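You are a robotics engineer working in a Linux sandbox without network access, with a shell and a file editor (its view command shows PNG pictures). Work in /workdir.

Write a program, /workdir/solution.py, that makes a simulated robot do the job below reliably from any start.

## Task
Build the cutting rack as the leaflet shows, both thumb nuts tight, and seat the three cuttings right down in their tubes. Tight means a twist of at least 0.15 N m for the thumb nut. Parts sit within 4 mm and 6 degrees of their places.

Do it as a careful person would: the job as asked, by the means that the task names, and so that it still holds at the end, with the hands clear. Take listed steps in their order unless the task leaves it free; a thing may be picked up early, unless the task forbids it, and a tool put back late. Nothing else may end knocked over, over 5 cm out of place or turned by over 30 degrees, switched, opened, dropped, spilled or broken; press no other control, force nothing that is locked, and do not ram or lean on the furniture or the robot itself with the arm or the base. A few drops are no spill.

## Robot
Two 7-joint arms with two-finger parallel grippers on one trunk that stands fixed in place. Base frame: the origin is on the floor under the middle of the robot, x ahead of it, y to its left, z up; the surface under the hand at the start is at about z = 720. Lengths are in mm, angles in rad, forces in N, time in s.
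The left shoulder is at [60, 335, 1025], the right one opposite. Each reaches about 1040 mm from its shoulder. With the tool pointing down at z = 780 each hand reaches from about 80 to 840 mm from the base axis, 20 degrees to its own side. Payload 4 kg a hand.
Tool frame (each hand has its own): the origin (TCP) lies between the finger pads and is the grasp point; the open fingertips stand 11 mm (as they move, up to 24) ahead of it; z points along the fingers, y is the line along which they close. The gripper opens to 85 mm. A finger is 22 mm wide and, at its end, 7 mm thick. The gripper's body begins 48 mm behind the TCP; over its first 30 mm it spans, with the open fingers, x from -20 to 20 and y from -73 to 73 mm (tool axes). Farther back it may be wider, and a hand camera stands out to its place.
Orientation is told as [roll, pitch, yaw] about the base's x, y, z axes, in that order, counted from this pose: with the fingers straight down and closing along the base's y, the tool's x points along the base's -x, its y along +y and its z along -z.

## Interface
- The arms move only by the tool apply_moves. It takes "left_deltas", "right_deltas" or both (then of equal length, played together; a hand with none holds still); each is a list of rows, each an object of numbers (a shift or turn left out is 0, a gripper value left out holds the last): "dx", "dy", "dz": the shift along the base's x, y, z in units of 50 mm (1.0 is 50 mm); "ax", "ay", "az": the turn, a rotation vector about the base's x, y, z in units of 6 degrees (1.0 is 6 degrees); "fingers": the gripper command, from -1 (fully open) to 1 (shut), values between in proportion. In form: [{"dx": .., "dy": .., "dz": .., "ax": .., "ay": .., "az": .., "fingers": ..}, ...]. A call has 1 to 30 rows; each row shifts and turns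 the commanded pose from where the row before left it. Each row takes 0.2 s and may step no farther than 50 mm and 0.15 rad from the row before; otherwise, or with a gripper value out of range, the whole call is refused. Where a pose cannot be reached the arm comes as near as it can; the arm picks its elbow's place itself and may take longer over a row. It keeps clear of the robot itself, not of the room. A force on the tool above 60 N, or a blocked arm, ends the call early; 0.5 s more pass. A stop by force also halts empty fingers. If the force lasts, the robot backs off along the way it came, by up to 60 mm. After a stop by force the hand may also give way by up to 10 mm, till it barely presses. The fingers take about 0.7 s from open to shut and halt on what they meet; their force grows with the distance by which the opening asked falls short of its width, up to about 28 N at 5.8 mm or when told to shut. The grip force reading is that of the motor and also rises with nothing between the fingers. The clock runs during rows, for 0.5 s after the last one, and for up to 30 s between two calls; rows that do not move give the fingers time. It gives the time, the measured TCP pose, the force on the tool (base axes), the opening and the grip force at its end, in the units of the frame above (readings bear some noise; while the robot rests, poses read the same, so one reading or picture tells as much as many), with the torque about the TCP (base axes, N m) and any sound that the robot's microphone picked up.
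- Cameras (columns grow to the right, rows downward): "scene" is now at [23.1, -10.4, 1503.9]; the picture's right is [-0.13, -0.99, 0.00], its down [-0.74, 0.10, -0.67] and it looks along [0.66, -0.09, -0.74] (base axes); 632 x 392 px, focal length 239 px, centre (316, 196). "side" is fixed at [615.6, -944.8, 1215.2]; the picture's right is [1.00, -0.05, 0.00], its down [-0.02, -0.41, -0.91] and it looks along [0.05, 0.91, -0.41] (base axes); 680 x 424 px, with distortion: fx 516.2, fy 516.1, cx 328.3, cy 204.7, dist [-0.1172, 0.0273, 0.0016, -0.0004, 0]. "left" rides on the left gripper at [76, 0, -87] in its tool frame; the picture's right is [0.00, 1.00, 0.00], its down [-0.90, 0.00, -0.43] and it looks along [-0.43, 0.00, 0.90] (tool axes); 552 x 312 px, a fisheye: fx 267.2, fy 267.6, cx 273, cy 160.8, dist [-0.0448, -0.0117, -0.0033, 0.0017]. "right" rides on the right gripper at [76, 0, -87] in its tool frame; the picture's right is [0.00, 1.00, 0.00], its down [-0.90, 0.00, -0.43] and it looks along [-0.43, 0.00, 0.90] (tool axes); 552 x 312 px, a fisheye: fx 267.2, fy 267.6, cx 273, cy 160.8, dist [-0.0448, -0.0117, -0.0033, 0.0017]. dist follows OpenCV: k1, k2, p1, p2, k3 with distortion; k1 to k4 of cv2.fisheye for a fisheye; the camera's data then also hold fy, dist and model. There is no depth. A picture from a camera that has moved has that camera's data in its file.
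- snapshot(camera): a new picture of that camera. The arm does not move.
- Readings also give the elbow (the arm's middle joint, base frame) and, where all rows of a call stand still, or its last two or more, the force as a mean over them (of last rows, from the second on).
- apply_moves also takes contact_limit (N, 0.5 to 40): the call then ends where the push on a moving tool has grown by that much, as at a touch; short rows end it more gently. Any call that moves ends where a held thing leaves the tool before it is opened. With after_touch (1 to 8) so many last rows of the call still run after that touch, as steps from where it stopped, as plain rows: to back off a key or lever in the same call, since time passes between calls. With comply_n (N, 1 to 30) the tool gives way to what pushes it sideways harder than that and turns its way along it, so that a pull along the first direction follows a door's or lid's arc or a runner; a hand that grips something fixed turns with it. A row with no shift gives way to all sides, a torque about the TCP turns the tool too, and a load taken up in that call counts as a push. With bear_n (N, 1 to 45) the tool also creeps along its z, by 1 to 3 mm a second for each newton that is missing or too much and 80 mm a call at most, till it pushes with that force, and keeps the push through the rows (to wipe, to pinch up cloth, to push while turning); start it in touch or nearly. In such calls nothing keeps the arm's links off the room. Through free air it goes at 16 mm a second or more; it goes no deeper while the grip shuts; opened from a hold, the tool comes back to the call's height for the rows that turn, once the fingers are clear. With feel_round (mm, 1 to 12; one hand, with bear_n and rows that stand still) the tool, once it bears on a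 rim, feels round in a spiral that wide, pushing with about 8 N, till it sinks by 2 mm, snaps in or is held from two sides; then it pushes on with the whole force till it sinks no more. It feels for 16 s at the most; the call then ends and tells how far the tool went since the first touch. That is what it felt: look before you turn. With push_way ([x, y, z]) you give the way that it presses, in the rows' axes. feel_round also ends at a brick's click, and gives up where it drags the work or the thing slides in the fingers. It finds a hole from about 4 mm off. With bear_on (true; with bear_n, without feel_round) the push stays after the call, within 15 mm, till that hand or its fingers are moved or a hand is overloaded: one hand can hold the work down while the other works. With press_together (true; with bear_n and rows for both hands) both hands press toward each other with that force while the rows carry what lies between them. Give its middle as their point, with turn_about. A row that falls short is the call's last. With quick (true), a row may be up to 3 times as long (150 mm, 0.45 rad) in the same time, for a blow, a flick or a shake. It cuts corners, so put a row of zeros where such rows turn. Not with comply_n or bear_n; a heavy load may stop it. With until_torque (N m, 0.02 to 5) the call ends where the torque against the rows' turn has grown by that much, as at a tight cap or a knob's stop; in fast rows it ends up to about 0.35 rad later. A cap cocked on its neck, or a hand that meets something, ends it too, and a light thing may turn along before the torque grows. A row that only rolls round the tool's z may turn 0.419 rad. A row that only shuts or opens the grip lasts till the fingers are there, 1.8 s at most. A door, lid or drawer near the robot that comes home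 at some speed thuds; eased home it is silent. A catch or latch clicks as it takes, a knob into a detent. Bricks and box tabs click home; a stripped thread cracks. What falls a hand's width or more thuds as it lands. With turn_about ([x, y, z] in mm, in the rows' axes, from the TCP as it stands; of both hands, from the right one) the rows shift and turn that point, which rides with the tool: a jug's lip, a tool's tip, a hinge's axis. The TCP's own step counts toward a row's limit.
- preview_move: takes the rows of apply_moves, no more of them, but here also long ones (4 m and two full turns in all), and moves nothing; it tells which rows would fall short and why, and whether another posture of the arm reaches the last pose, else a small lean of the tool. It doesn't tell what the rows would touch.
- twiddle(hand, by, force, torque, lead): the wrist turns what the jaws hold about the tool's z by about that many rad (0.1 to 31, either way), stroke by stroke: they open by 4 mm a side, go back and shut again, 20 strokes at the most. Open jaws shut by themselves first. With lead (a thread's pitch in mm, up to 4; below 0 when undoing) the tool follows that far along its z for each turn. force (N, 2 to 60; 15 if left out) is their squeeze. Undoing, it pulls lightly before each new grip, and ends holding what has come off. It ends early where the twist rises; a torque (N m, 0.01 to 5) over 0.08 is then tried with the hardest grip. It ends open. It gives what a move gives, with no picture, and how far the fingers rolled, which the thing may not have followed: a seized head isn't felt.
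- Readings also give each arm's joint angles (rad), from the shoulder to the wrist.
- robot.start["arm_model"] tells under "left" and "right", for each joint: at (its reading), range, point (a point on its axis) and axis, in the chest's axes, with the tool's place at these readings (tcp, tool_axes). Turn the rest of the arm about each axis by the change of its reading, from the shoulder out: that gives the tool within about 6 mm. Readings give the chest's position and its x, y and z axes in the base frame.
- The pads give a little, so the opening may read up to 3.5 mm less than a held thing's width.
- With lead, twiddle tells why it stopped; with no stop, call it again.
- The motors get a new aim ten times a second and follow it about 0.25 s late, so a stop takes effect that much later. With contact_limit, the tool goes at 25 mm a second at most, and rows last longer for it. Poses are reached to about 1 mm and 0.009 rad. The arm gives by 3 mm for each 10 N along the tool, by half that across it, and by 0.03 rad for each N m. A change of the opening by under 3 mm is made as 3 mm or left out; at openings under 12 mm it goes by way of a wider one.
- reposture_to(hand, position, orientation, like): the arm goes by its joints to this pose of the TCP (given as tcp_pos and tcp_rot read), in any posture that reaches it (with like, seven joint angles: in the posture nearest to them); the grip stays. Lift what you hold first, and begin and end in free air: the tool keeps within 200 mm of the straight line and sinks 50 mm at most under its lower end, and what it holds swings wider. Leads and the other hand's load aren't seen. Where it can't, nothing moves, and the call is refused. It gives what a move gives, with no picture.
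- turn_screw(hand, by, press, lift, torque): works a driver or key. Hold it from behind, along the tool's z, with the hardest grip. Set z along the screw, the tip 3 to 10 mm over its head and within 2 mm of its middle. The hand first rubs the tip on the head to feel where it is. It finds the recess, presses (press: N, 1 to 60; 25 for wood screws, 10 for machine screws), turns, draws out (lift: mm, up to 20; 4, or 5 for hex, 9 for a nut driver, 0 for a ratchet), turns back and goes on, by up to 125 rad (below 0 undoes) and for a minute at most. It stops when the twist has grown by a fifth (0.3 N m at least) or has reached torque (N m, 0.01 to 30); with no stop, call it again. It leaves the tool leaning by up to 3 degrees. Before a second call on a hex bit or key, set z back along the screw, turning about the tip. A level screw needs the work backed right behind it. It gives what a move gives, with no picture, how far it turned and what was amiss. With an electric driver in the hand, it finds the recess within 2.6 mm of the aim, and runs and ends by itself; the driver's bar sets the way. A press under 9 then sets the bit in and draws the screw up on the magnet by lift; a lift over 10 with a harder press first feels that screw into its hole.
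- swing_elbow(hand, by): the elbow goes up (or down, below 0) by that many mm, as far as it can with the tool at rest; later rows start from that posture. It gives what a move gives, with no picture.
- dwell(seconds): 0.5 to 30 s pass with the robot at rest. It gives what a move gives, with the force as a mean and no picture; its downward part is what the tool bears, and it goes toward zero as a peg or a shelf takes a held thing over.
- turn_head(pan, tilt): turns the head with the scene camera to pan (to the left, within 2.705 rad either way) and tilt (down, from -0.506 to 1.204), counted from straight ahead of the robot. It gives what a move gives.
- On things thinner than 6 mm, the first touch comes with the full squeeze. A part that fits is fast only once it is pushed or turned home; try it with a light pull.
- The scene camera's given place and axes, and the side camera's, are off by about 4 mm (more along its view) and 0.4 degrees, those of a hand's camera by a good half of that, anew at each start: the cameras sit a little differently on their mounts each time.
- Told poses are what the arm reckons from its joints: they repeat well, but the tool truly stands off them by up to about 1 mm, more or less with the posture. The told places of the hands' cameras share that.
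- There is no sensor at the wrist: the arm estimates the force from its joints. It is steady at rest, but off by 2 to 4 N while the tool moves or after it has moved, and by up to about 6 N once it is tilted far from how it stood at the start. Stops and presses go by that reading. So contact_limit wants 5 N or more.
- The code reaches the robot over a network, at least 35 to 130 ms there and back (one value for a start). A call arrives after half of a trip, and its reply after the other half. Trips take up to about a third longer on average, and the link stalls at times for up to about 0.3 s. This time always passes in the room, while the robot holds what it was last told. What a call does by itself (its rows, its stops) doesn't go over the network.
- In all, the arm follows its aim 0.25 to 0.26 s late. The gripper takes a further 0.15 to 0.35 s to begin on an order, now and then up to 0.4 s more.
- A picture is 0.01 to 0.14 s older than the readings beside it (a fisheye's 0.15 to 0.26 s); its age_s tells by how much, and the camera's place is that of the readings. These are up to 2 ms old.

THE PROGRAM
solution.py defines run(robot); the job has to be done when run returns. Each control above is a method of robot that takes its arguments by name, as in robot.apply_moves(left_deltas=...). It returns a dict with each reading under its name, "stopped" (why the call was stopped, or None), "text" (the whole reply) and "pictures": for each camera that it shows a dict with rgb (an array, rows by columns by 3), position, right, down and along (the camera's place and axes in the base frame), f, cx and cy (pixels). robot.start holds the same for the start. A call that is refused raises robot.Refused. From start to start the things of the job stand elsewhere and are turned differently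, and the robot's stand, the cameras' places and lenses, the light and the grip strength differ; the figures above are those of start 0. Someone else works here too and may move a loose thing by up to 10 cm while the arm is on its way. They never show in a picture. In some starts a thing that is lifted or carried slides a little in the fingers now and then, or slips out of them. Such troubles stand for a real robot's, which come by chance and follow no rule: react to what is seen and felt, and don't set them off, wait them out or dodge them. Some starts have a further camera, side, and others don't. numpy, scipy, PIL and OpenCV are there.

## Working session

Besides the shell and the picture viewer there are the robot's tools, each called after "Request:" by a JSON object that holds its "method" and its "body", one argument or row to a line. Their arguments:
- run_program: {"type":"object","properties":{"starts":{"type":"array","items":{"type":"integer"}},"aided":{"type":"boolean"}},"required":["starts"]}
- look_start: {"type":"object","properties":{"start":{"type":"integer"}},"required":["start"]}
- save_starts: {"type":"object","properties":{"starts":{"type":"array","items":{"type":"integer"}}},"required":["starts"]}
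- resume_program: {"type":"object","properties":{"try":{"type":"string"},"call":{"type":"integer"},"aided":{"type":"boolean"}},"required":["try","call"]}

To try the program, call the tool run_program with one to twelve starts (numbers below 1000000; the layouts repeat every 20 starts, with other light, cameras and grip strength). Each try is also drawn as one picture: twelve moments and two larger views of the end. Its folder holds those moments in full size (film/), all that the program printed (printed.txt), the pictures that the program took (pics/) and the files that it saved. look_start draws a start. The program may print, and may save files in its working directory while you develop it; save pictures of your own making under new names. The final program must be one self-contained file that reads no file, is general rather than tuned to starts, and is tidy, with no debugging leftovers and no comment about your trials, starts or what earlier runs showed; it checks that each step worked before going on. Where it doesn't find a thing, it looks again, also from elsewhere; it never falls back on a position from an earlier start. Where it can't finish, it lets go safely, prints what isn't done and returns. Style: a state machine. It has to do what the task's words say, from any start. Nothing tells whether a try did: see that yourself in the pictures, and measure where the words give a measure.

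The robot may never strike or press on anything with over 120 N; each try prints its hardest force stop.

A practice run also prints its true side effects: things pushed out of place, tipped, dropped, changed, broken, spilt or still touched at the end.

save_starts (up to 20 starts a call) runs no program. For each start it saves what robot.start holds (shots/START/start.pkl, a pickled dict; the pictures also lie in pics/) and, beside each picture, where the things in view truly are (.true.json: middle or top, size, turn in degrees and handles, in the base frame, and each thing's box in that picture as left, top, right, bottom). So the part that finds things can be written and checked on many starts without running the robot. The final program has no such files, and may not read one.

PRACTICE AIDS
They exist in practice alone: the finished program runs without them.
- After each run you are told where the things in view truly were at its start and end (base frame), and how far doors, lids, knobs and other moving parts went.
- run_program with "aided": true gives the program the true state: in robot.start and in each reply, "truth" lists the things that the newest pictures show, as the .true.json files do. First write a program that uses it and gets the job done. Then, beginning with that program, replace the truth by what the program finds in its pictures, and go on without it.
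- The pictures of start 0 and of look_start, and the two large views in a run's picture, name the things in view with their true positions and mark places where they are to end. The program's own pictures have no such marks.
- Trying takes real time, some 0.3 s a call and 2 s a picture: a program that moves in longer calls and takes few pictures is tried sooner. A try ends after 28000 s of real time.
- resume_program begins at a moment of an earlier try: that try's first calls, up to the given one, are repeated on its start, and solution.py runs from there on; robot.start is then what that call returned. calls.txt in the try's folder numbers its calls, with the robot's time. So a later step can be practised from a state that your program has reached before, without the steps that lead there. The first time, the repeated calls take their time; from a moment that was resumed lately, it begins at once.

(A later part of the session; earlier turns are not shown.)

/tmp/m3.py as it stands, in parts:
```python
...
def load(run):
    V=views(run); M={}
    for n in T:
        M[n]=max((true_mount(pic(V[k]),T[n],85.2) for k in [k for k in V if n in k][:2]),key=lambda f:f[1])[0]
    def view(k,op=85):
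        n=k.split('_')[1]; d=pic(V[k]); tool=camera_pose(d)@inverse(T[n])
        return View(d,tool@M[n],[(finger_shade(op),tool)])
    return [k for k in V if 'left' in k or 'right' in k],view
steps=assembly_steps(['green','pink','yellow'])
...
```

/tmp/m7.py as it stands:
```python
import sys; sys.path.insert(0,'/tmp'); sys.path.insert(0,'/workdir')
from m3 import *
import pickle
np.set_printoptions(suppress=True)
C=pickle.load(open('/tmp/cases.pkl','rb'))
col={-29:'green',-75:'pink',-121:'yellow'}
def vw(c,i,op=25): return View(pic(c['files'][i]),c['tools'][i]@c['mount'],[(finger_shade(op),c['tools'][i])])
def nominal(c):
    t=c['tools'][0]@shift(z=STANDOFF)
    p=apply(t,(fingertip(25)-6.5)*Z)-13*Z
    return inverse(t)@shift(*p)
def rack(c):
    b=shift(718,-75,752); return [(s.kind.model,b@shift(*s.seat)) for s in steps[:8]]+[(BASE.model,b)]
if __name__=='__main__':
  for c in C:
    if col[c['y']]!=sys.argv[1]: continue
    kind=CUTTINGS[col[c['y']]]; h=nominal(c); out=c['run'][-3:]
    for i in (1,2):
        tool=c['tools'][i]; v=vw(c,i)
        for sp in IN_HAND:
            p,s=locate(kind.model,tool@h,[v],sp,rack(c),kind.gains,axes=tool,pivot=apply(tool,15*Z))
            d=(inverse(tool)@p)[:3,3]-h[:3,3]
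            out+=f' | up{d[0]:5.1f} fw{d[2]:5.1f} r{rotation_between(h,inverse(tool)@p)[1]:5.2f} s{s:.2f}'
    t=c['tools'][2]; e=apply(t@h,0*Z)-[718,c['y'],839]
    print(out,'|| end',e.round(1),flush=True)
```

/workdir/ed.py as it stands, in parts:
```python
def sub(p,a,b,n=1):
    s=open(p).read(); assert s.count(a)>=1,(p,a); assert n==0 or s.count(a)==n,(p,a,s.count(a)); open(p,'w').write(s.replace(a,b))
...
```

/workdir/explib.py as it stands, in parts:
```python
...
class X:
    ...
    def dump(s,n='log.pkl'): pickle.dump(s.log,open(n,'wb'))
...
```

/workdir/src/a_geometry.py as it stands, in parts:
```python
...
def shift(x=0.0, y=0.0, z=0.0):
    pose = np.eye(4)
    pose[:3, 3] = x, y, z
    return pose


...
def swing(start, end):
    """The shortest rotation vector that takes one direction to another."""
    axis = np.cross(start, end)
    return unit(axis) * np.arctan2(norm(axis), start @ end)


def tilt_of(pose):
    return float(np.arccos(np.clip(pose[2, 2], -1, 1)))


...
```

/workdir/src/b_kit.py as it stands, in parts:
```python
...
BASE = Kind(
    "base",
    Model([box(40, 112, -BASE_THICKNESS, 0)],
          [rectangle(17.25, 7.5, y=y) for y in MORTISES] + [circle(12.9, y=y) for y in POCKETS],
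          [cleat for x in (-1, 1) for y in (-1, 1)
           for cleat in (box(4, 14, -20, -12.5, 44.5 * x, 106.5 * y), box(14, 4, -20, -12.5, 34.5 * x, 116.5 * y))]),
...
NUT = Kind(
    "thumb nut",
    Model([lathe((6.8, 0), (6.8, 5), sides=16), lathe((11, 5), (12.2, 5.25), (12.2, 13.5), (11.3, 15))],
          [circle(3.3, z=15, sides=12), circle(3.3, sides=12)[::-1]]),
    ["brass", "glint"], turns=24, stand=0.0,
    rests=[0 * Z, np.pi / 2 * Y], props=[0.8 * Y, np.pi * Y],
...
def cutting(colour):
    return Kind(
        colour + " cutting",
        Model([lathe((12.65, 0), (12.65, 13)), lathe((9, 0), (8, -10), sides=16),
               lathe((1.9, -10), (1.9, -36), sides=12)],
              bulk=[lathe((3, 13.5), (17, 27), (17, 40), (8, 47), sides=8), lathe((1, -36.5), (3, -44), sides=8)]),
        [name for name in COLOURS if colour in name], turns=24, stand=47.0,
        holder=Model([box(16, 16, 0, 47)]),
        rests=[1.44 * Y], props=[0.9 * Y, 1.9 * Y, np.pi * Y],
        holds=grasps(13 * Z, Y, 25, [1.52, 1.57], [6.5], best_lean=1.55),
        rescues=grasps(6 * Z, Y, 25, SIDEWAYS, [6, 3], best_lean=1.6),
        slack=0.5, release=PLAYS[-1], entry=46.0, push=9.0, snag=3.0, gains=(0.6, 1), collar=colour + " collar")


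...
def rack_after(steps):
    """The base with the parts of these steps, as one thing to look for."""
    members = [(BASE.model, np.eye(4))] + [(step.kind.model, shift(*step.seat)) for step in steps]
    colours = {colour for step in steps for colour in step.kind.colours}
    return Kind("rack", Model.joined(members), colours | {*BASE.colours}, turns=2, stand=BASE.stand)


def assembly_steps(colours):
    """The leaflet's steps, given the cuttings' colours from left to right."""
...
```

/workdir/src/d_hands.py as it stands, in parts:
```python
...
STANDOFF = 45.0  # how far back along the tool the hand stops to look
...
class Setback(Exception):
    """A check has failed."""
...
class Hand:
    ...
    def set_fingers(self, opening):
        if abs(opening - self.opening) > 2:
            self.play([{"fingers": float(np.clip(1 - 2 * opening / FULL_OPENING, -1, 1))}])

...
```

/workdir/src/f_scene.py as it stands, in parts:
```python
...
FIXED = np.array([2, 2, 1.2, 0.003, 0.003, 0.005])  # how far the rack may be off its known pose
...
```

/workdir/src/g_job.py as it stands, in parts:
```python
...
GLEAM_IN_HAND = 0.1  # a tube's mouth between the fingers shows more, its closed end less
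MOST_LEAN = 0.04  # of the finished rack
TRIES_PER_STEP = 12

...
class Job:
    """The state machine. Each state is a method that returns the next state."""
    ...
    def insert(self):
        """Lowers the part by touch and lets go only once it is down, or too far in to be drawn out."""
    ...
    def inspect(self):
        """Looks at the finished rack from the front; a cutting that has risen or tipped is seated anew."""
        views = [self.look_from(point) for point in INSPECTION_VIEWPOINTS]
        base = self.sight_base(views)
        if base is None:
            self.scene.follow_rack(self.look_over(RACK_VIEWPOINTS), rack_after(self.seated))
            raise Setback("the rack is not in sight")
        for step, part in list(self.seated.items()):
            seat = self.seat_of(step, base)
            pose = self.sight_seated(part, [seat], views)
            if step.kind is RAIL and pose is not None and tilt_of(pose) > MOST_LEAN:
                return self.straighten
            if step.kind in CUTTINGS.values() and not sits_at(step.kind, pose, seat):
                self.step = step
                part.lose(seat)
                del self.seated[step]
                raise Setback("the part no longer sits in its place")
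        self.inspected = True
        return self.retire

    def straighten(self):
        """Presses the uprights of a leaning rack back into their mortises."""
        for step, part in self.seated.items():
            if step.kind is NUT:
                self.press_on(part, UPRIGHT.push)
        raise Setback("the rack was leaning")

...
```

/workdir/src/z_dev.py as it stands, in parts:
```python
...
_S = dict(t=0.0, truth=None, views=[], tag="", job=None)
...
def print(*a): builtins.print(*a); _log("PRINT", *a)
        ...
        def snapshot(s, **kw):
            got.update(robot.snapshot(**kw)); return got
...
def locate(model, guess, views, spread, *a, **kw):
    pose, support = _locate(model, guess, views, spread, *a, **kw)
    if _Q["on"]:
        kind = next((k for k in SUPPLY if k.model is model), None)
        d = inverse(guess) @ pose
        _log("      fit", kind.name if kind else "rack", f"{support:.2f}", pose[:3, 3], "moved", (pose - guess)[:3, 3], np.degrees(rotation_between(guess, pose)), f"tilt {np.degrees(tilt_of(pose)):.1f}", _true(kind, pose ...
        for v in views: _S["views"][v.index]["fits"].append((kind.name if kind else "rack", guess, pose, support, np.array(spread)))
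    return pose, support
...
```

```bash
cd /workdir; cat src/z_dev.py; cat mk.sh; grep -n "^FIXED\|FIXED =" src/*.py; cat > /tmp/m8.py <<'E'
import sys; sys.path.insert(0,'/tmp'); sys.path.insert(0,'/workdir')
from m3 import *
np.set_printoptions(suppress=True)
for run in sys.argv[1:]:
    ks,view=load(run); vs=[view(k) for k in ks[-2:]]
    b0=shift(718,-75,752); parts=[(s.kind.model,b0@shift(*s.seat)) for s in steps]
    base,s=locate(rack_after(steps[:3]).model,b0,vs,FIXED,parts[3:],pivot=b0[:3,3])
    out=run[-3:]+f' fixed {tilt_of(base):.3f}'
    for n in (3,5):
      for sp in ((1.5,1.5,2,0.03,0.03,0.03),(1.5,1.5,1.5,0.02,0.02,0.01)):
        p,s=locate(rack_after(steps[:n]).model,base,vs,sp,parts[n:],pivot=b0[:3,3])
        out+=f' | {swing(Z,p[:3,2])[:2].round(3)} {tilt_of(p):.3f} s{s:.2f}'
    print(out,flush=True)
E
python3 /tmp/m8.py $(cd runs; ls -d 049_* 046_*)
```

```text
# ---- practice harness (not part of the final program)
import pickle, time, traceback, builtins
np.set_printoptions(precision=1, suppress=True, linewidth=200)
_LOG = open("log.txt", "w")
_S = dict(t=0.0, truth=None, views=[], tag="", job=None)
def _log(*a): builtins.print(f"{_S['t']:6.1f}", *a, file=_LOG, flush=True)
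def print(*a): builtins.print(*a); _log("PRINT", *a)
def _fmt(T): return "None" if T is None else f"{T[:3,3]} rot {np.degrees(Rotation.from_matrix(T[:3,:3]).as_rotvec())}"
_NAMES = {"base": "rack base", "rack": "rack base", "upright": "upright", "rail": "rail", "thumb nut": "nut", "tube": "rooting", "green cutting": "ivy", "pink cutting": "nerve", "yellow cutting": "peper"}
def _true(kind, pose):
    if not _S["truth"] or pose is None: return ""
    c = apply(pose, kind.model.centre)
    ts = [t for t in _S["truth"] if _NAMES[kind.name] in t["name"]]
    if not ts: return "TRUE none"
    t = min(ts, key=lambda t: norm(np.array(t["centre"]) - c))
    return f"TRUE {t['centre']} err {c - t['centre']} yaw {t['yaw']} tilt {t['tilt']}"
_call = Hand.call
def _call2(self, control, **kw):
    t = time.time(); r = _call(self, control, **kw); _S["t"] = r["time"]
    if r.get("truth"): _S["truth"] = r["truth"]
    rows = kw.get(self.name + "_deltas")
    extra = {k: v for k, v in kw.items() if not k.endswith("_deltas") and k not in ("like", "hand")}
    notes = [l[:110] for l in r["text"].split("\n") if "out of reach" in l or "went since" in l or "rolled" in l or "sound" in l or "heard" in l]
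    _log("   ", self.name[0], control[:7], len(rows or []), extra or "", "->", self.pose[:3, 3], f"f{np.round(self.pose[:3,2]*100).astype(int)} y{yaw_of(self.pose):.2f} j{np.round(self.joints,1)} e{np.round(r[self.name+'_elbow']).astype(int)} w{self.opening} F", r[self.name + "_contact_force"], (r["stopped"] or "")[:140], *notes)
    return r
Hand.call = _call2
_tighten = Hand.tighten
def _tighten2(self, tool):
    seen = []
    sf = Hand.set_fingers
    def spy(s, o):
        b = s.torque; sf(s, o)
        if o > 0: seen.append(round(float((s.torque - b) @ tool[:3, 2]), 2))
    Hand.set_fingers = spy
    try: return _tighten(self, tool)
    finally: Hand.set_fingers = sf; _log("      TWISTS", seen)
Hand.tighten = _tighten2
_follow = Hand.follow
def _follow2(self, poses, stride, **o):
    s = _follow(self, poses, stride, **o)
    if 'contact_limit' not in o and (norm((self.pose - poses[-1])[:3, 3]) > 3 or norm(rotation_between(self.pose, poses[-1])) > 0.03): _log("      MISS", (self.pose - poses[-1])[:3, 3], np.degrees(rotation_between(poses[-1], self.pose)))
    return s
Hand.follow = _follow2
_reaches = Hand.reaches
def _reaches2(self, *goals):
    got = {}
    class Spy:
        def preview_move(s, **kw):
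            got.update(robot.preview_move(**kw)); return got
    robot, self.robot = self.robot, Spy()
    try: ok = _reaches(self, *goals)
    finally: self.robot = robot
    if not ok: _log("      NOREACH", self.name[0], *[g[:3, 3] for g in goals], got["text"][:200].replace("\n", "|"))
    return ok
Hand.reaches = _reaches2
_look = Hand.look
def _look2(self):
    got = {}
    class Spy:
        def snapshot(s, **kw):
            got.update(robot.snapshot(**kw)); return got
    robot, self.robot = self.robot, Spy()
    try: v = _look(self)
    finally: self.robot = robot
    if got.get("truth"): _S["truth"] = got["truth"]
    j = _S["job"]; p = dict(got["pictures"][self.name]); p["rgb"] = cv2.imencode(".png", np.asarray(p["rgb"]))[1]
    v.index = len(_S["views"])
    _S["views"].append(dict(tag=_S["tag"], step=j.step and j.step.name, hand=self.name, pic=p, cam=v.pose, tool=self.pose, opening=self.opening, truth=_S["truth"], t=_S["t"], held=j.held, base=j.scene.base,
        parts=[(q.kind.name, q.pose) for q in j.scene.parts], holders=[T for m, T in j.scene.fixtures], fits=[]))
    _log("    look", v.index, f"mount {self.mount_support:.2f}" if v.index < 6 else "")
    return v
Hand.look = _look2
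_locate = locate
_Q = dict(on=False)
def locate(model, guess, views, spread, *a, **kw):
    pose, support = _locate(model, guess, views, spread, *a, **kw)
    if _Q["on"]:
        kind = next((k for k in SUPPLY if k.model is model), None)
        d = inverse(guess) @ pose
        _log("      fit", kind.name if kind else "rack", f"{support:.2f}", pose[:3, 3], "moved", (pose - guess)[:3, 3], np.degrees(rotation_between(guess, pose)), f"tilt {np.degrees(tilt_of(pose)):.1f}", _true(kind, pose) if kind else "")
        for v in views: _S["views"][v.index]["fits"].append((kind.name if kind else "rack", guess, pose, support, np.array(spread)))
    return pose, support
def _loud(name):
    f = getattr(Job, name)
    def g(self, *a, **kw):
        _Q["on"] = True
        try: return f(self, *a, **kw)
        finally: _Q["on"] = False
    setattr(Job, name, g)
for _n in ("sight_part", "sight_base", "stud_offset"): _loud(_n)
_search = search
def search(kind, views, rests, *a, **kw):
    t = time.time(); f = _search(kind, views, rests, *a, **kw)
    _log("      search", kind.name, len(rests), f"{time.time()-t:.1f}s", "; ".join(f"{s:.2f} {np.round(apply(p, kind.model.centre)).astype(int)} t{np.degrees(tilt_of(p)):.0f}" for s, p in f[:4]), _true(kind, f[0][1]) if f else "")
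    return f
def _state(name):
    f = getattr(Job, name)
    def g(self):
        _S["tag"] = name; _log(name.upper(), self.step.name if self.step else "")
        r = f(self)
        if name == "plan_move" and self.plan: _log("      plan", self.plan.hand.name, f"{self.plan.cost:.2f}", self.plan.pick[:3, 3], np.round(self.plan.pick[:3, 2] * 100), self.plan.place[:3, 3], np.round(self.plan.place[:3, 2] * 100), "w", self.plan.grasp.width, "goal", self.plan.goal[:3, 3], "ruled out", [len(h.ruled_out) for h in self.hands])
        if name == "read_leaflet": _log("      ", [s.name for s in self.steps[-3:]])
        return r
    setattr(Job, name, g)
for _n in "get_ready survey seek study nudge read_leaflet plan_move approach pick align reorient insert verify fasten lay_down put_back inspect straighten let_down retire".split(): _state(_n)
def run(robot):
    job = _S["job"] = Job(robot); t = time.time()
    try:
        if "dev_hook" in globals(): dev_hook(job, robot)
        job.run()
    except Exception:
        print(traceback.format_exc())
    finally:
        pickle.dump(_S["views"], open("views.pkl", "wb")); _log("real", round(time.time() - t), "cpu", round(time.process_time()))
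#!/bin/bash
# mk.sh [dev [hook]] : builds solution.py
cd /workdir
if [ "$1" = dev ]; then cat src/[a-y]*.py src/z_dev.py $2 > solution.py; else cat src/[a-y]*.py > solution.py; fi
python3 -c "import ast;ast.parse(open('solution.py').read())" && wc -l solution.py
src/f_scene.py:5:FIXED = np.array([2, 2, 1.2, 0.003, 0.003, 0.005])  # how far the rack may be off its known pose
200 fixed 0.001 | [0.001 0.001] 0.002 s0.81 | [0.001 0.001] 0.001 s0.81 | [0.003 0.   ] 0.003 s0.81 | [0.003 0.   ] 0.003 s0.81
201 fixed 0.005 | [-0.008 -0.003] 0.008 s0.80 | [-0.008 -0.003] 0.008 s0.80 | [-0.005 -0.002] 0.006 s0.79 | [-0.005 -0.002] 0.006 s0.79
202 fixed 0.000 | [-0.001  0.001] 0.001 s0.82 | [-0.001  0.001] 0.001 s0.82 | [0.002 0.001] 0.002 s0.81 | [0.002 0.   ] 0.002 s0.81
203 fixed 0.003 | [-0.005 -0.003] 0.006 s0.79 | [-0.004 -0.003] 0.005 s0.79 | [-0.001 -0.003] 0.003 s0.78 | [-0.001 -0.003] 0.003 s0.78
204 fixed 0.004 | [-0.008 -0.003] 0.008 s0.84 | [-0.008 -0.003] 0.008 s0.84 | [-0.005 -0.003] 0.006 s0.83 | [-0.005 -0.002] 0.006 s0.83
205 fixed 0.003 | [-0.006  0.   ] 0.006 s0.84 | [-0.006  0.   ] 0.006 s0.84 | [-0.005  0.001] 0.005 s0.83 | [-0.004  0.001] 0.005 s0.83
206 fixed 0.003 | [-0.005 -0.001] 0.005 s0.85 | [-0.005 -0.001] 0.005 s0.85 | [-0.001 -0.   ] 0.001 s0.83 | [-0.001 -0.   ] 0.001 s0.83
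207 fixed 0.004 | [-0.005 -0.004] 0.007 s0.78 | [-0.005 -0.004] 0.007 s0.78 | [-0.002 -0.004] 0.005 s0.78 | [-0.002 -0.004] 0.005 s0.78
208 fixed 0.006 | [ 0.002 -0.009] 0.009 s0.79 | [ 0.002 -0.009] 0.009 s0.79 | [ 0.004 -0.007] 0.008 s0.79 | [ 0.004 -0.007] 0.008 s0.79
209 fixed 0.006 | [-0.011 -0.001] 0.011 s0.82 | [-0.011 -0.001] 0.011 s0.82 | [-0.006 -0.001] 0.006 s0.80 | [-0.006 -0.001] 0.006 s0.80
210 fixed 0.003 | [ 0.002 -0.005] 0.005 s0.82 | [ 0.002 -0.005] 0.005 s0.82 | [ 0.004 -0.004] 0.006 s0.81 | [ 0.004 -0.004] 0.006 s0.81
211 fixed 0.002 | [ 0.004 -0.003] 0.005 s0.81 | [ 0.004 -0.003] 0.005 s0.81 | [ 0.004 -0.002] 0.004 s0.81 | [ 0.004 -0.002] 0.004 s0.81
212 fixed 0.006 | [-0.    -0.009] 0.009 s0.82 | [-0.    -0.009] 0.009 s0.82 | [ 0.002 -0.008] 0.009 s0.81 | [ 0.002 -0.008] 0.009 s0.81
213 fixed 0.028 | [-0.003  0.043] 0.043 s0.75 | [-0.003  0.043] 0.043 s0.75 | [-0.002  0.044] 0.044 s0.75 | [-0.002  0.044] 0.044 s0.75
214 fixed 0.001 | [-0.001 -0.001] 0.002 s0.83 | [-0.001 -0.001] 0.002 s0.83 | [ 0.    -0.001] 0.001 s0.83 | [ 0.    -0.001] 0.001 s0.83
215 fixed 0.004 | [-0.005 -0.004] 0.006 s0.84 | [-0.004 -0.004] 0.006 s0.84 | [-0.001 -0.003] 0.003 s0.83 | [-0.001 -0.003] 0.003 s0.83
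216 fixed 0.002 | [ 0.001 -0.003] 0.004 s0.81 | [ 0.001 -0.003] 0.004 s0.81 | [ 0.003 -0.003] 0.004 s0.80 | [ 0.003 -0.003] 0.004 s0.80
217 fixed 0.002 | [-0.004 -0.001] 0.005 s0.79 | [-0.004 -0.001] 0.005 s0.79 | [ 0.001 -0.001] 0.002 s0.79 | [ 0.001 -0.001] 0.002 s0.79
218 fixed 0.005 | [-0.002 -0.008] 0.008 s0.79 | [-0.001 -0.008] 0.008 s0.79 | [ 0.003 -0.007] 0.008 s0.78 | [ 0.003 -0.007] 0.008 s0.78
219 fixed 0.006 | [-0.009  0.005] 0.010 s0.78 | [-0.009  0.005] 0.010 s0.78 | [-0.005  0.006] 0.008 s0.77 | [-0.005  0.006] 0.008 s0.77
220 fixed 0.003 | [-0.001 -0.005] 0.005 s0.77 | [-0.001 -0.005] 0.005 s0.77 | [ 0.003 -0.004] 0.005 s0.76 | [ 0.002 -0.004] 0.005 s0.76
221 fixed 0.001 | [-0.002 -0.002] 0.002 s0.82 | [-0.001 -0.002] 0.002 s0.82 | [ 0.001 -0.002] 0.002 s0.83 | [ 0.001 -0.001] 0.002 s0.83
222 fixed 0.003 | [-0.002 -0.004] 0.004 s0.82 | [-0.002 -0.004] 0.004 s0.82 | [-0.    -0.003] 0.003 s0.81 | [-0.    -0.003] 0.003 s0.81
223 fixed 0.001 | [-0.001 -0.001] 0.002 s0.82 | [-0.001 -0.001] 0.002 s0.83 | [ 0.001 -0.001] 0.001 s0.83 | [ 0.001 -0.001] 0.001 s0.83
```

```bash
cd /workdir; cat src/f_scene.py; cat hook_x.py; cat ed.py; grep -n "def plan_touch" -A22 src/e_planning.py
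```

```text
# --------------------------------------------------------------------- scene

FIXED = np.array([2, 2, 1.2, 0.003, 0.003, 0.005])  # how far the rack may be off its known pose
LEAST_SCORE = 0.3
LEAST_SUPPLY_SCORE = 0.35
LEAST_PROMISE = 0.12  # from here on a find is worth a closer look


class Part:
    def __init__(self, kind):
        self.kind = kind
        self.pose = None  # None while its whereabouts are unknown
        self.home = None  # its pose as supplied
        self.last_seen = WORK_AREA.mean(0)
        self.strayed = False
        self.mouth_evidence = 0.0  # for a tube: how much speaks for its pose rather than the one end for end
        self.dragged = np.zeros(3)  # the last shift that it was given with the fingertips
        self.false_leads = []  # places where a closer look did not find it

    def lose(self, pose):
        self.pose, self.last_seen = None, apply(pose, self.kind.model.centre)
        self.strayed, self.mouth_evidence = True, 0.0

    def promise(self, find):
        """A find's score, with more trust in what is near where the part was lost and has not misled before."""
        score, centre = find[0], apply(find[1], self.kind.model.centre)
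        doubts = sum(norm(centre - place) < 20 for place in self.false_leads)
        return score * 0.7 ** doubts * np.exp(-norm((centre - self.last_seen)[:2]) / 600)


class Scene:
    """What is known to be on the table."""

    def __init__(self):
        self.base = None
        self.fixtures = []
        self.parts = [Part(kind) for kind, count in SUPPLY.items() for _ in range(count)]

    def missing(self):
        return [part for part in self.parts if part.pose is None]

    def obstacles(self, without=None):
        parts = [(part.kind.model, part.pose) for part in self.parts if part.pose is not None and part is not without]
        return [*self.fixtures, *parts, (KEEP_OUT, np.eye(4))]

    def board_points(self, margin=0.0):
        model, pose = self.fixtures[0]
        points = WORK_AREA + BOARD_THICKNESS * Z
        return points[model.distance(apply(inverse(pose), points) * [1, 1, 0] - Z) < margin]

    def resting_places(self):
        """Points on the table round the board, on the board, on the base and on the rail."""
        places = [self.board_points(50) - BOARD_THICKNESS * Z]
        for model, pose in self.fixtures[:2] + [item for item in self.obstacles() if item[0] is RAIL.model]:
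            top = WORK_AREA * [1, 1, 0] + apply(pose, model.corners)[:, 2].max() * Z
            places.append(top[model.distance(apply(inverse(pose), top - 2 * Z)) < 0])
        places = np.concatenate(places)
        covered = [model.distance(apply(inverse(pose), places + 4 * Z)) < 0 for model, pose in self.fixtures[:2]]
        return places[~np.any(covered, 0)]

    def free_spots(self, part):
        """Places on the board with room round them, near the robot and the rack, best first."""
        points, things = self.board_points(-0.5)[::7], self.obstacles(part)[1:]
        room = np.min([model.distance(apply(inverse(pose), points + 5 * Z)) for model, pose in things], 0)
        room = np.minimum(room, points[:, 0] - points[:, 0].min() + 10)
        merit = np.minimum(room, 70) - 0.15 * np.maximum(points[:, 0] - 660, 0) - 0.03 * np.abs(points[:, 1])
        spots = []
        for _ in range(3):
            spots.append(points[merit.argmax()])
            merit[norm(points - spots[-1]) < 70] = -np.inf
        return spots

    def classify(self, views):
        for view in views:
            view.classify((self.board_points(-0.5) if self.fixtures else WORK_AREA)[::3], self.obstacles()[1:])

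    def find_rack(self, views, rack):
        """The pose of the base under the rack as far as it is built, level on the board; or None."""
        self.classify(views)
        found = search(rack, views, [shift(z=BASE.stand)], WORK_AREA + BOARD_THICKNESS * Z)
        if found and found[0][0] > 0.45:
            return placed(turn(nearest_angle(2 * heading(found[0][1]), 0) / 2 * Z), found[0][1][:3, 3])
        return None

    def find_base(self, views):
        self.base = self.find_rack(views, BASE)
        if self.base is not None:
            self.fixtures = [(BASE.holder, self.base @ shift(z=-BASE.stand)), (BASE.model, self.base)]

    def follow_rack(self, views, rack):
        """If the rack is no longer where it was, takes the board to have been moved with all that is on it."""
        in_place = locate(rack.model, self.base, views, FIXED)[1] > 0.55
        found = None if in_place else self.find_rack(views, rack)
        if found is not None:
            change = found @ inverse(self.base)
            self.base, self.fixtures = found, [(model, change @ pose) for model, pose in self.fixtures]
            for part in self.parts:
                part.pose, part.home = (pose if pose is None else change @ pose for pose in (part.pose, part.home))
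                part.last_seen = apply(change, part.last_seen)

    def find_supplied(self, views):
        """Looks for the missing parts as they are supplied, standing on the board or in holders."""
        self.classify(views)
        for kind in SUPPLY:
            wanted = [part for part in self.missing() if part.kind is kind]
            finds = search(kind, views, [shift(z=kind.stand)], self.board_points(), self.obstacles()) if wanted else []
            if kind.holder:
                finds = [self.refit_with_holder(kind, views, *find) for find in finds[:6]]
            for score, pose in sorted(finds, key=lambda find: -find[0]):
                if wanted and score > LEAST_SUPPLY_SCORE and self.has_room(kind, pose):
                    part = wanted.pop()
                    part.pose = part.home = pose
                    if kind.holder:
                        self.fixtures.append((kind.holder, pose @ shift(z=-kind.stand)))

    def refit_with_holder(self, kind, views, score, pose):
        """A find's score and pose, taking the edges of the holder under it into account."""
        both = Model.joined([(kind.model, np.eye(4)), (kind.holder, shift(z=-kind.stand))])
        level = placed(self.base if kind.round else turn(heading(pose) * Z), pose[:3, 3])
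        pose, support = locate(both, level, views, (4, 4, 1, 0.005, 0.005, 0.03), self.obstacles())
        return np.sqrt(score * support), pose

    def find_fallen(self, kind, views, around, within, guesses):
        """The poses in which a part may lie near a place, as (score, pose), best first."""
        self.classify(views)
        places = self.resting_places()
        places = places[norm((places - around)[:, :2]) < within]
        finds = search(kind, views, kind.rests + kind.props, places, self.obstacles(), guesses, leaning=True)
        board = terrain(self.fixtures[:1])
        return [(score, shift(z=max(0, -height_above(board, apply(pose, kind.model.points)))) @ pose)
                for score, pose in finds if self.has_room(kind, pose)]

    def has_room(self, kind, pose):
        """Whether a pose keeps off the known parts, but for what goes through their holes."""
        return all((part.kind.model.distance(apply(inverse(part.pose) @ pose, kind.inside)) < 0).mean()
                   < (0.05 if part.kind is kind else 0.5) for part in self.parts if part.pose is not None)


def dev_hook(job, robot):
    def go():
        job.get_ready(); job.survey()
        job.steps = assembly_steps(["green", "pink", "yellow"])[5:]
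        job.choose()
        state = job.plan_move
        while state != job.align: state = state()
        hand = job.hand
        hand.move([shift(z=130) @ hand.pose])
        rep = hand.reposture
        def rep2(st):
            ok = rep(st); _log("REPOSTURE", "PARKED" if st is PARKED else "LEVEL", ok); return ok
        hand.reposture = rep2
        for yaw, lean in ((-0.5, (-0.15, -0.26, 0)), (0.5, (0.15, -0.26, 0)), (-0.2, (-0.15, -0.26, 0)), (-1.0, (0, -0.1, 0)), (-0.6, (0.2, 0.2, 0))):
            try:
                job.go_to(LEVEL)
                hand.move([tool_pose((580, -45, 900), -1.26 * Y, np.pi)])
                hand.move(hand.glide([tool_pose((704, -74, 944), np.array(lean), yaw)]), exact=False)
            except Setback as e: _log("FAIL", e)
            try:
                hand.move(hand.glide([tool_pose((608, -5, 951), -0.6 * Y, np.pi)]), exact=False)
                job.go_to(PARKED)
            except Setback as e: _log("FAIL park", e)
        job.let_down()()
    job.run = go
def sub(p,a,b,n=1):
    s=open(p).read(); assert s.count(a)>=1,(p,a); assert n==0 or s.count(a)==n,(p,a,s.count(a)); open(p,'w').write(s.replace(a,b))
def between(p,a,b,new):
    s=open(p).read(); i=s.index(a); j=s.index(b,i) if b else len(s); open(p,'w').write(s[:i]+new+s[j:])
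A,K,V,H,P,S,J,D=['/workdir/src/'+n+'.py' for n in 'a_geometry b_kit c_vision d_hands e_planning f_scene g_job z_dev'.split()]
102:def plan_touch(hands, kind, pose, obstacles):
103-    """A hand and a pose for its shut fingertips on top of a part; the pose is None where there is no room."""
104-    skin, belly = apply(pose, kind.skin), apply(pose, kind.belly)
105-    top = [*belly[:2], skin[norm((skin - belly)[:, :2]) < 15, 2].max()]
106-    tools = np.array([tool_pose(top, lean, yaw) @ shift(z=-fingertip(0))
107-                      for lean in lattice((0.6, 0.6, 0), (0.2, 0.2, 1)) for yaw in np.arange(8) * np.pi / 4])
108-    options = [(*best_stance(tools, hand.strain(tools) + 1 + tools[:, 2, 2], 0, obstacles), hand) for hand in hands]
109-    _, tool, hand = min(options, key=lambda option: option[0])
110-    return hand, tool
111-
112-
113-def is_roofed(kind, pose, obstacles):
114-    """Whether a part lies partly under the rail."""
115-    rails = [item for item in obstacles if item[0] is RAIL.model and item[1][2, 3] > pose[2, 3] + 20]
116-    lifted = apply(pose, kind.skin) + np.arange(20, 90, 5)[:, None, None] * Z
117-    return tilt_of(pose) > 0.5 and clearances(lifted, rails).min() < 2
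118-
119-
120-def way_into_open(kind, pose, spot, last_way, obstacles):
121-    """A shift that takes a part away from its neighbours and toward a free spot, but not back where it came from."""
122-    skin, centre = apply(pose, kind.skin), apply(pose, kind.model.centre)
123-
124-    def merit(way):
```

```bash
cd /workdir; python3 - <<'E'
from ed import *
sub(J,'''MOST_LEAN = 0.04  # of the finished rack
''','''MOST_LEAN, MOST_RAIL_LEAN = 0.015, 0.04  # of the finished rack as a whole, and of its rail alone
''')
sub(J,'''            raise Setback("the rack is not in sight")
        for step''','''            raise Setback("the rack is not in sight")
        if tilt_of(base) > MOST_LEAN:
            return self.straighten
        for step''')
sub(J,'tilt_of(pose) > MOST_LEAN','tilt_of(pose) > MOST_RAIL_LEAN')
sub(J,'"""Presses the uprights of a leaning rack back into their mortises."""','"""Presses a leaning rack down onto the board, and its uprights into their mortises."""')
sub(K,'push=9.0, snag=3.0','push=9.0, snag=8.0')
E
cat > hook_res.py <<'E'


def run(robot):
    class Proxy:
        def __getattr__(s, k): return getattr(robot, k)
    p = Proxy(); a = robot.snapshot(camera="left"); b = robot.snapshot(camera="right")
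    p.start = dict(b); p.start["pictures"] = {**a["pictures"], **b["pictures"]}
    p.start.setdefault("chest position", np.array([0, 0.1, 1024.7]))
    job = _S["job"] = Job(p)
    try:
        done = 11 if b["time"] > 980 else 10
        sc = job.scene; sc.base = shift(718, -75, 752)
        sc.fixtures = [(BASE.holder, sc.base @ shift(z=-20)), (BASE.model, sc.base)]
        job.steps = assembly_steps(["green", "pink", "yellow"]); free = list(sc.parts)
        for i, st in enumerate(job.steps):
            part = next(q for q in free if q.kind is st.kind); free.remove(part)
            if i < done:
                part.pose = sc.base @ shift(*st.seat); job.seated[st] = part
                if st.kind is NUT: job.tight.add(st)
            else:
                part.pose = part.home = shift(*REST); sc.fixtures.append((st.kind.holder, part.pose @ shift(z=-47)))
        for h in job.hands:
            if h.opening < 80: h.set_fingers(85)
        job.survey = job.choose
        job.run()
    except Exception:
        print(traceback.format_exc())
    finally:
        pickle.dump(_S["views"], open("views.pkl", "wb"))
E
python3 - <<'E'
import sys; sys.path.insert(0,'/tmp')
from m7 import *
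c=[c for c in C if c['run'].endswith('213') and c['y']==-121][0]
t=c['tools'][0]@shift(z=STANDOFF); p=(t@nominal(c))[:3,3]; print(p)
open('/workdir/hook_res.py','a').write(f"\n\nREST = {p.round(1).tolist()}\n")
E
./mk.sh dev hook_res.py
```

```text
[ 613.37464563 -295.26127761  781.52817217]
2113 solution.py
```

Request:
{"method": "resume_program", "body": {
  "try": "049_start213",
  "call": 353,
  "aided": true
}}

```text
start 213: the program crashed; ended at 997 s after 2 calls; force stops 0; side effects: none; picture: runs/050_start213/film.png
truly, at the start (base frame, mm): rack upright middle [703.0, 235.0, 777.0], turned -90.0 degrees; rack upright middle [703.0, 160.0, 777.0], turned -90.0 degrees; tube rail middle [848.0, -75.0, 749.0], turned -90.0 degrees; rooting tube middle [698.0, -290.0, 778.0], turned -90.0 degrees; rooting tube middle [698.0, -359.0, 778.0], turned -90.0 degrees; rooting tube middle [698.0, -428.0, 778.0], turned -90.0 degrees; ivy cutting middle [612.0, -363.0, 779.0], turned -90.0 degrees; nerve plant cutting middle [613.0, -432.0, 775.0], turned -90.0 degrees; peperomia cutting middle [615.0, -296.0, 780.0], turned -90.0 degrees; thumb nut middle [608.0, 235.0, 739.0], turned -90.0 degrees; thumb nut middle [608.0, 160.0, 739.0], turned -90.0 degrees; cutting rack base middle [718.0, -75.0, 742.0], turned -90.0 degrees; cutting rack board middle [728.0, -75.0, 749.0], turned -90.0 degrees
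truly, at the end (base frame, mm): rack upright middle [720.0, 15.0, 785.0], turned -91.0 degrees; rack upright middle [720.0, -164.0, 785.0], turned -91.0 degrees; tube rail middle [721.0, -74.0, 816.0], turned -90.0 degrees; rooting tube middle [720.0, -28.0, 793.0], turned -75.0 degrees; rooting tube middle [720.0, -74.0, 793.0], turned -65.0 degrees; rooting tube middle [720.0, -121.0, 793.0], turned -45.0 degrees; ivy cutting middle [719.0, -27.0, 839.0], turned -90.0 degrees; nerve plant cutting middle [721.0, -74.0, 835.0], turned -90.0 degrees; peperomia cutting middle [723.0, -120.0, 840.0], turned -72.0 degrees; thumb nut middle [721.0, 15.0, 828.0], turned -120.0 degrees; thumb nut middle [722.0, -164.0, 829.0], turned -124.0 degrees
Traceback (most recent call last):
  File "solution.py", line 2090, in run
    job = _S["job"] = Job(p)
                      ~~~^^^
  File "solution.py", line 1438, in __init__
    self.hands = [Hand(robot, "right"), Hand(robot, "left")]
                  ~~~~^^^^^^^^^^^^^^^^
  File "solution.py", line 926, in __init__
    self.take_readings(robot.start)
    ~~~~~~~~~~~~~~~~~~^^^^^^^^^^^^^
  File "solution.py", line 931, in take_readings
    self.pose = shift(*reply[self.name + "_tcp_pos"])
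                       ~~~~~^^^^^^^^^^^^^^^^^^^^^^^^
KeyError: 'right_tcp_pos'
```

```bash
cd /workdir; diff -r old/src_047 src; python3 - <<'E'
from ed import *
sub('/workdir/hook_res.py','p.start = dict(b);','p.start = dict(robot.start);')
sub('/workdir/hook_res.py','b["time"] > 980','robot.start["time"] > 980')
E
./mk.sh dev hook_res.py; ls runs | tail -2
```

```text
diff -r old/src_047/b_kit.py src/b_kit.py
258c258
<         slack=0.5, release=PLAYS[-1], entry=46.0, push=9.0, snag=3.0, gains=(0.6, 1), collar=colour + " collar")
---
>         slack=0.5, release=PLAYS[-1], entry=46.0, push=9.0, snag=8.0, gains=(0.6, 1), collar=colour + " collar")
diff -r old/src_047/g_job.py src/g_job.py
21c21
< MOST_LEAN = 0.04  # of the finished rack
---
> MOST_LEAN, MOST_RAIL_LEAN = 0.015, 0.04  # of the finished rack as a whole, and of its rail alone
509a510,511
>         if tilt_of(base) > MOST_LEAN:
>             return self.straighten
513c515
<             if step.kind is RAIL and pose is not None and tilt_of(pose) > MOST_LEAN:
---
>             if step.kind is RAIL and pose is not None and tilt_of(pose) > MOST_RAIL_LEAN:
524c526
<         """Presses the uprights of a leaning rack back into their mortises."""
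---
>         """Presses a leaning rack down onto the board, and its uprights into their mortises."""
2113 solution.py
049_start223
050_start213
```

Request:
{"method": "resume_program", "body": {
  "try": "049_start213",
  "call": 353,
  "aided": true
}}

```text
start 213: the program ran to its end; ended at 1088 s after 40 calls; force stops 0; side effects: none; picture: runs/051_start213/film.png
truly, at the start (base frame, mm): rack upright middle [703.0, 235.0, 777.0], turned -90.0 degrees; rack upright middle [703.0, 160.0, 777.0], turned -90.0 degrees; tube rail middle [848.0, -75.0, 749.0], turned -90.0 degrees; rooting tube middle [698.0, -290.0, 778.0], turned -90.0 degrees; rooting tube middle [698.0, -359.0, 778.0], turned -90.0 degrees; rooting tube middle [698.0, -428.0, 778.0], turned -90.0 degrees; ivy cutting middle [612.0, -363.0, 779.0], turned -90.0 degrees; nerve plant cutting middle [613.0, -432.0, 775.0], turned -90.0 degrees; peperomia cutting middle [615.0, -296.0, 780.0], turned -90.0 degrees; thumb nut middle [608.0, 235.0, 739.0], turned -90.0 degrees; thumb nut middle [608.0, 160.0, 739.0], turned -90.0 degrees; cutting rack base middle [718.0, -75.0, 742.0], turned -90.0 degrees; cutting rack board middle [728.0, -75.0, 749.0], turned -90.0 degrees
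truly, at the end (base frame, mm): rack upright middle [719.0, 15.0, 784.0], turned -91.0 degrees; rack upright middle [720.0, -164.0, 784.0], turned -91.0 degrees; tube rail middle [720.0, -74.0, 815.0], turned -90.0 degrees; rooting tube middle [720.0, -28.0, 793.0], turned -75.0 degrees; rooting tube middle [719.0, -74.0, 793.0], turned -65.0 degrees; rooting tube middle [719.0, -121.0, 793.0], turned -45.0 degrees; ivy cutting middle [719.0, -27.0, 839.0], turned -90.0 degrees; nerve plant cutting middle [719.0, -74.0, 835.0], turned -90.0 degrees; peperomia cutting middle [721.0, -121.0, 840.0], turned -72.0 degrees; thumb nut middle [719.0, 15.0, 828.0], turned -120.0 degrees; thumb nut middle [720.0, -164.0, 828.0], turned -123.0 degrees
g: the rack was leaning
The rack is built, both nuts are tight and the cuttings are seated.
```

```bash
cd /workdir; d=$(ls -d runs/* | tail -1); echo $d; grep -v "^ *[0-9.]* *fit" $d/log.txt | cut -c1-200 | tail -50; grep "fit rack" $d/log.txt | cut -c1-160
```

```text
runs/051_start213
 998.2     l apply_m 1  -> [ 450.1  390.  1000.2] f[   0    0 -100] y2.60 j[-0.8  0.4 -1.   1.7  0.4  1.2  0.3] e[ 161  457 1413] w85.2 F [-0.4, -0.4, -0.7] 
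 998.2 GET_READY 
 998.2     look 0 mount 0.74
 999.2     r repostu 0 {'position': [450.0, -390.0, 1000.0], 'orientation': [0.0, 0.0, -2.6]} -> [ 450.2 -390.4  999.9] f[   0    0 -100] y-2.60 j[-0.8  0.4 -1.   1.7  0.4  1.2  0.3] e[ 162 -457 1413]
 999.2     look 1 mount 0.80
1000.3     l repostu 0 {'position': [450.0, 390.0, 1000.0], 'orientation': [0.0, 0.0, 2.6]} -> [ 450.1  389.9 1000.2] f[   0    0 -100] y2.60 j[-0.8  0.4 -1.   1.7  0.4  1.2  0.3] e[ 161  457 1413] w8
1000.3 INSPECT 
1008.3     r repostu 0 {'position': [700.0, -230.0, 1000.0], 'orientation': [1.7763568394002505e-15, 1.5, -3.1415926535897913]} -> [ 700.  -230.2  999.6] f[100   0  -7] y3.14 j[ 0.4  0.8  0.2  2.2 -0.
1011.2     r apply_m 11  -> [ 612.5 -119.3  892.3] f[ 96   0 -26] y-3.14 j[ 0.7  0.9  0.   2.2 -0.7 -1.3 -0. ] e[ 310 -118 1288] w85.2 F [-1.3, 3.1, 1.6] 
1011.2     look 2 mount 0.75
1013.6     r apply_m 7  -> [628.3 -30.3 912.1] f[ 91   0 -41] y3.14 j[ 0.8  0.8  0.   2.  -1.  -0.9  0.4] e[ 262 -119 1328] w85.2 F [-0.9, 1.3, -1.3] 
1013.6     look 3 mount 0.75
1013.6 STRAIGHTEN 
1015.8     r apply_m 1  -> [628.3 -30.5 912. ] f[ 91   0 -41] y3.14 j[ 0.8  0.8  0.   2.  -1.  -0.9  0.4] e[ 262 -119 1328] w0.0 F [-0.8, 1.3, -1.4] 
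1020.3     r apply_m 16  -> [ 712.7 -169.6  888.4] f[ 19  20 -96] y-2.36 j[ 0.5  0.9  0.8  1.2 -0.9  1.1  1.1] e[ 358 -175 1278] w0.0 F [0.6, 1.2, -0.3] 
1023.7     r apply_m 14 {'contact_limit': 15.0} -> [ 713.  -169.1  860.9] f[ 20  20 -96] y-2.35 j[ 0.5  0.9  0.7  1.2 -0.9  1.1  1.1] e[ 363 -173 1270] w0.0 F [-4.0, -0.5, 12.2] 
1025.1     r apply_m 4  -> [ 713.1 -169.6  891.8] f[ 20  20 -96] y-2.35 j[ 0.5  0.9  0.7  1.2 -0.8  1.1  1.1] e[ 356 -177 1282] w0.0 F [1.7, 1.4, -2.3] 
1025.1       MISS [ 0.1 -0.5 -9.1] [-0.1  0.2 -0.1]
1026.1     r apply_m 2  -> [ 713.2 -169.4  901.8] f[ 20  20 -96] y-2.35 j[ 0.5  0.9  0.8  1.1 -0.8  1.2  1.1] e[ 354 -175 1284] w0.0 F [0.8, -0.2, -2.3] 
1030.3     r apply_m 18  -> [ 450.2 -389.8  998.4] f[   0    0 -100] y-2.60 j[ 0.6  0.4  1.1  1.8 -0.4  1.2  1.1] e[ 194 -239 1413] w0.0 F [1.9, 1.6, -0.8] 
1036.4     r repostu 0 {'position': [450.0, -390.0, 1000.0], 'orientation': [0.0, 0.0, -2.6]} -> [ 450.2 -390.3 1000.4] f[   0    0 -100] y-2.60 j[-0.8  0.4 -1.   1.7  0.4  1.2  0.3] e[ 161 -458 1413]
1038.2     l apply_m 1  -> [ 450.1  389.9 1000.2] f[   0    0 -100] y2.60 j[-0.8  0.4 -1.   1.7  0.4  1.2  0.3] e[ 161  457 1413] w0.0 F [-0.3, 0.5, -0.3] 
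1043.2     l apply_m 22  -> [711.9  19.5 887.4] f[ 19 -19 -96] y2.36 j[ 0.1  1.1 -0.8  0.9  0.7  1.1  0.1] e[ 422  288 1235] w0.0 F [0.8, 0.4, -0.8] 
1046.4     l apply_m 13 {'contact_limit': 15.0} -> [712.5  20.  860.7] f[ 20 -20 -96] y2.35 j[ 0.1  1.1 -0.8  0.9  0.7  1.1  0.1] e[ 427  291 1227] w0.0 F [-3.1, 2.1, 9.8] 
1047.8     l apply_m 4  -> [713.2  19.2 892.9] f[ 20 -20 -96] y2.35 j[ 0.1  1.1 -0.8  0.9  0.6  1.1  0.1] e[ 421  289 1238] w0.0 F [1.7, -0.6, -0.2] 
1047.8       MISS [ 0.7 -0.8 -7.8] [-0.1  0.1  0. ]
1048.8     l apply_m 2  -> [712.7  20.2 900.7] f[ 20 -20 -96] y2.35 j[ 0.1  1.  -0.8  0.9  0.6  1.1  0.1] e[ 419  288 1241] w0.0 F [0.8, 0.5, -0.4] 
1048.8 PRINT g: the rack was leaning
1048.8 INSPECT 
1053.8     l apply_m 22  -> [450.2 390.9 999.4] f[   0    0 -100] y2.60 j[-0.8  0.4 -1.   1.7  0.4  1.2  0.3] e[ 161  457 1413] w0.0 F [0.2, 0.3, -0.7] 
1054.6     l repostu 0 {'position': [450.0, 390.0, 1000.0], 'orientation': [0.0, 0.0, 2.6]} -> [ 450.3  389.5 1000.3] f[   0    0 -100] y2.60 j[-0.8  0.4 -1.   1.7  0.4  1.2  0.3] e[ 161  457 1413] w0
1056.4     r apply_m 1  -> [ 450.3 -390.2 1000.4] f[   0    0 -100] y-2.60 j[-0.8  0.4 -1.   1.7  0.4  1.2  0.3] e[ 161 -457 1413] w85.2 F [1.4, -1.1, 1.8] 
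1064.4     r repostu 0 {'position': [700.0, -230.0, 1000.0], 'orientation': [1.7763568394002505e-15, 1.5, -3.1415926535897913]} -> [ 700.5 -230.  1000.1] f[100   0  -7] y3.14 j[ 0.4  0.8  0.2  2.2 -0.
1067.3     r apply_m 11  -> [ 613.1 -119.3  891.8] f[ 96  -1 -27] y3.14 j[ 0.7  0.9  0.   2.2 -0.7 -1.3 -0. ] e[ 310 -117 1288] w85.2 F [-0.1, 3.4, 0.7] 
1067.3     look 4 mount 0.75
1069.7     r apply_m 7  -> [627.8 -29.9 912.2] f[ 91   0 -41] y-3.14 j[ 0.8  0.8  0.   2.  -1.  -0.9  0.4] e[ 262 -120 1329] w85.2 F [-2.2, 0.7, -0.9] 
1069.7     look 5 mount 0.75
1069.7 RETIRE 
1076.3     r apply_m 20  -> [ 448.8 -390.9 1001. ] f[   0    1 -100] y-2.60 j[-1.   0.8 -1.6  1.7 -2.4 -1.5  3.1] e[ 196 -579 1335] w85.2 F [1.6, 0.7, 0.0] 
1088.1     r repostu 0 {'position': [450.0, -390.0, 1000.0], 'orientation': [0.0, 0.0, -2.6]} -> [ 450.  -390.2  999.5] f[   0    0 -100] y-2.60 j[-0.9  0.4 -1.   1.7  0.4  1.2  0.3] e[ 161 -459 1413]
1088.1 PRINT The rack is built, both nuts are tight and the cuttings are seated.
1013.6       fit rack 0.69 [718.6 -75.3 754.5] moved [ 0.6 -0.3  2.5] [-0.   1.7  0.2] tilt 1.7 
1069.7       fit rack 0.77 [719.1 -75.1 752.2] moved [ 1.1 -0.1  0.2] [-0.2  0.6  0.2] tilt 0.7 
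```

```bash
cd /workdir; ./mk.sh; python3 /tmp/lint.py; awk 'length>120' solution.py | wc -l; diff old/solution_049.py solution.py; grep -n "open(\|pickle\|truth" solution.py; cp solution.py old/solution_052.py
```

```text
1965 solution.py
unused ['_', '__init__']
undefined set()
1966 lines; >120: 0
0
490c490
<         slack=0.5, release=PLAYS[-1], entry=46.0, push=9.0, snag=3.0, gains=(0.6, 1), collar=colour + " collar")
---
>         slack=0.5, release=PLAYS[-1], entry=46.0, push=9.0, snag=8.0, gains=(0.6, 1), collar=colour + " collar")
1404c1404
< MOST_LEAN = 0.04  # of the finished rack
---
> MOST_LEAN, MOST_RAIL_LEAN = 0.015, 0.04  # of the finished rack as a whole, and of its rail alone
1892a1893,1894
>         if tilt_of(base) > MOST_LEAN:
>             return self.straighten
1896c1898
<             if step.kind is RAIL and pose is not None and tilt_of(pose) > MOST_LEAN:
---
>             if step.kind is RAIL and pose is not None and tilt_of(pose) > MOST_RAIL_LEAN:
1907c1909
<         """Presses the uprights of a leaning rack back into their mortises."""
---
>         """Presses a leaning rack down onto the board, and its uprights into their mortises."""
1208:def way_into_open(kind, pose, spot, last_way, obstacles):
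1721:            part.dragged = way_into_open(part.kind, part.pose, spot, part.dragged, self.scene.obstacles(part))
1758:            way = way_into_open(part.kind, part.pose, self.scene.free_spots(part)[0], np.zeros(3), obstacles)
```

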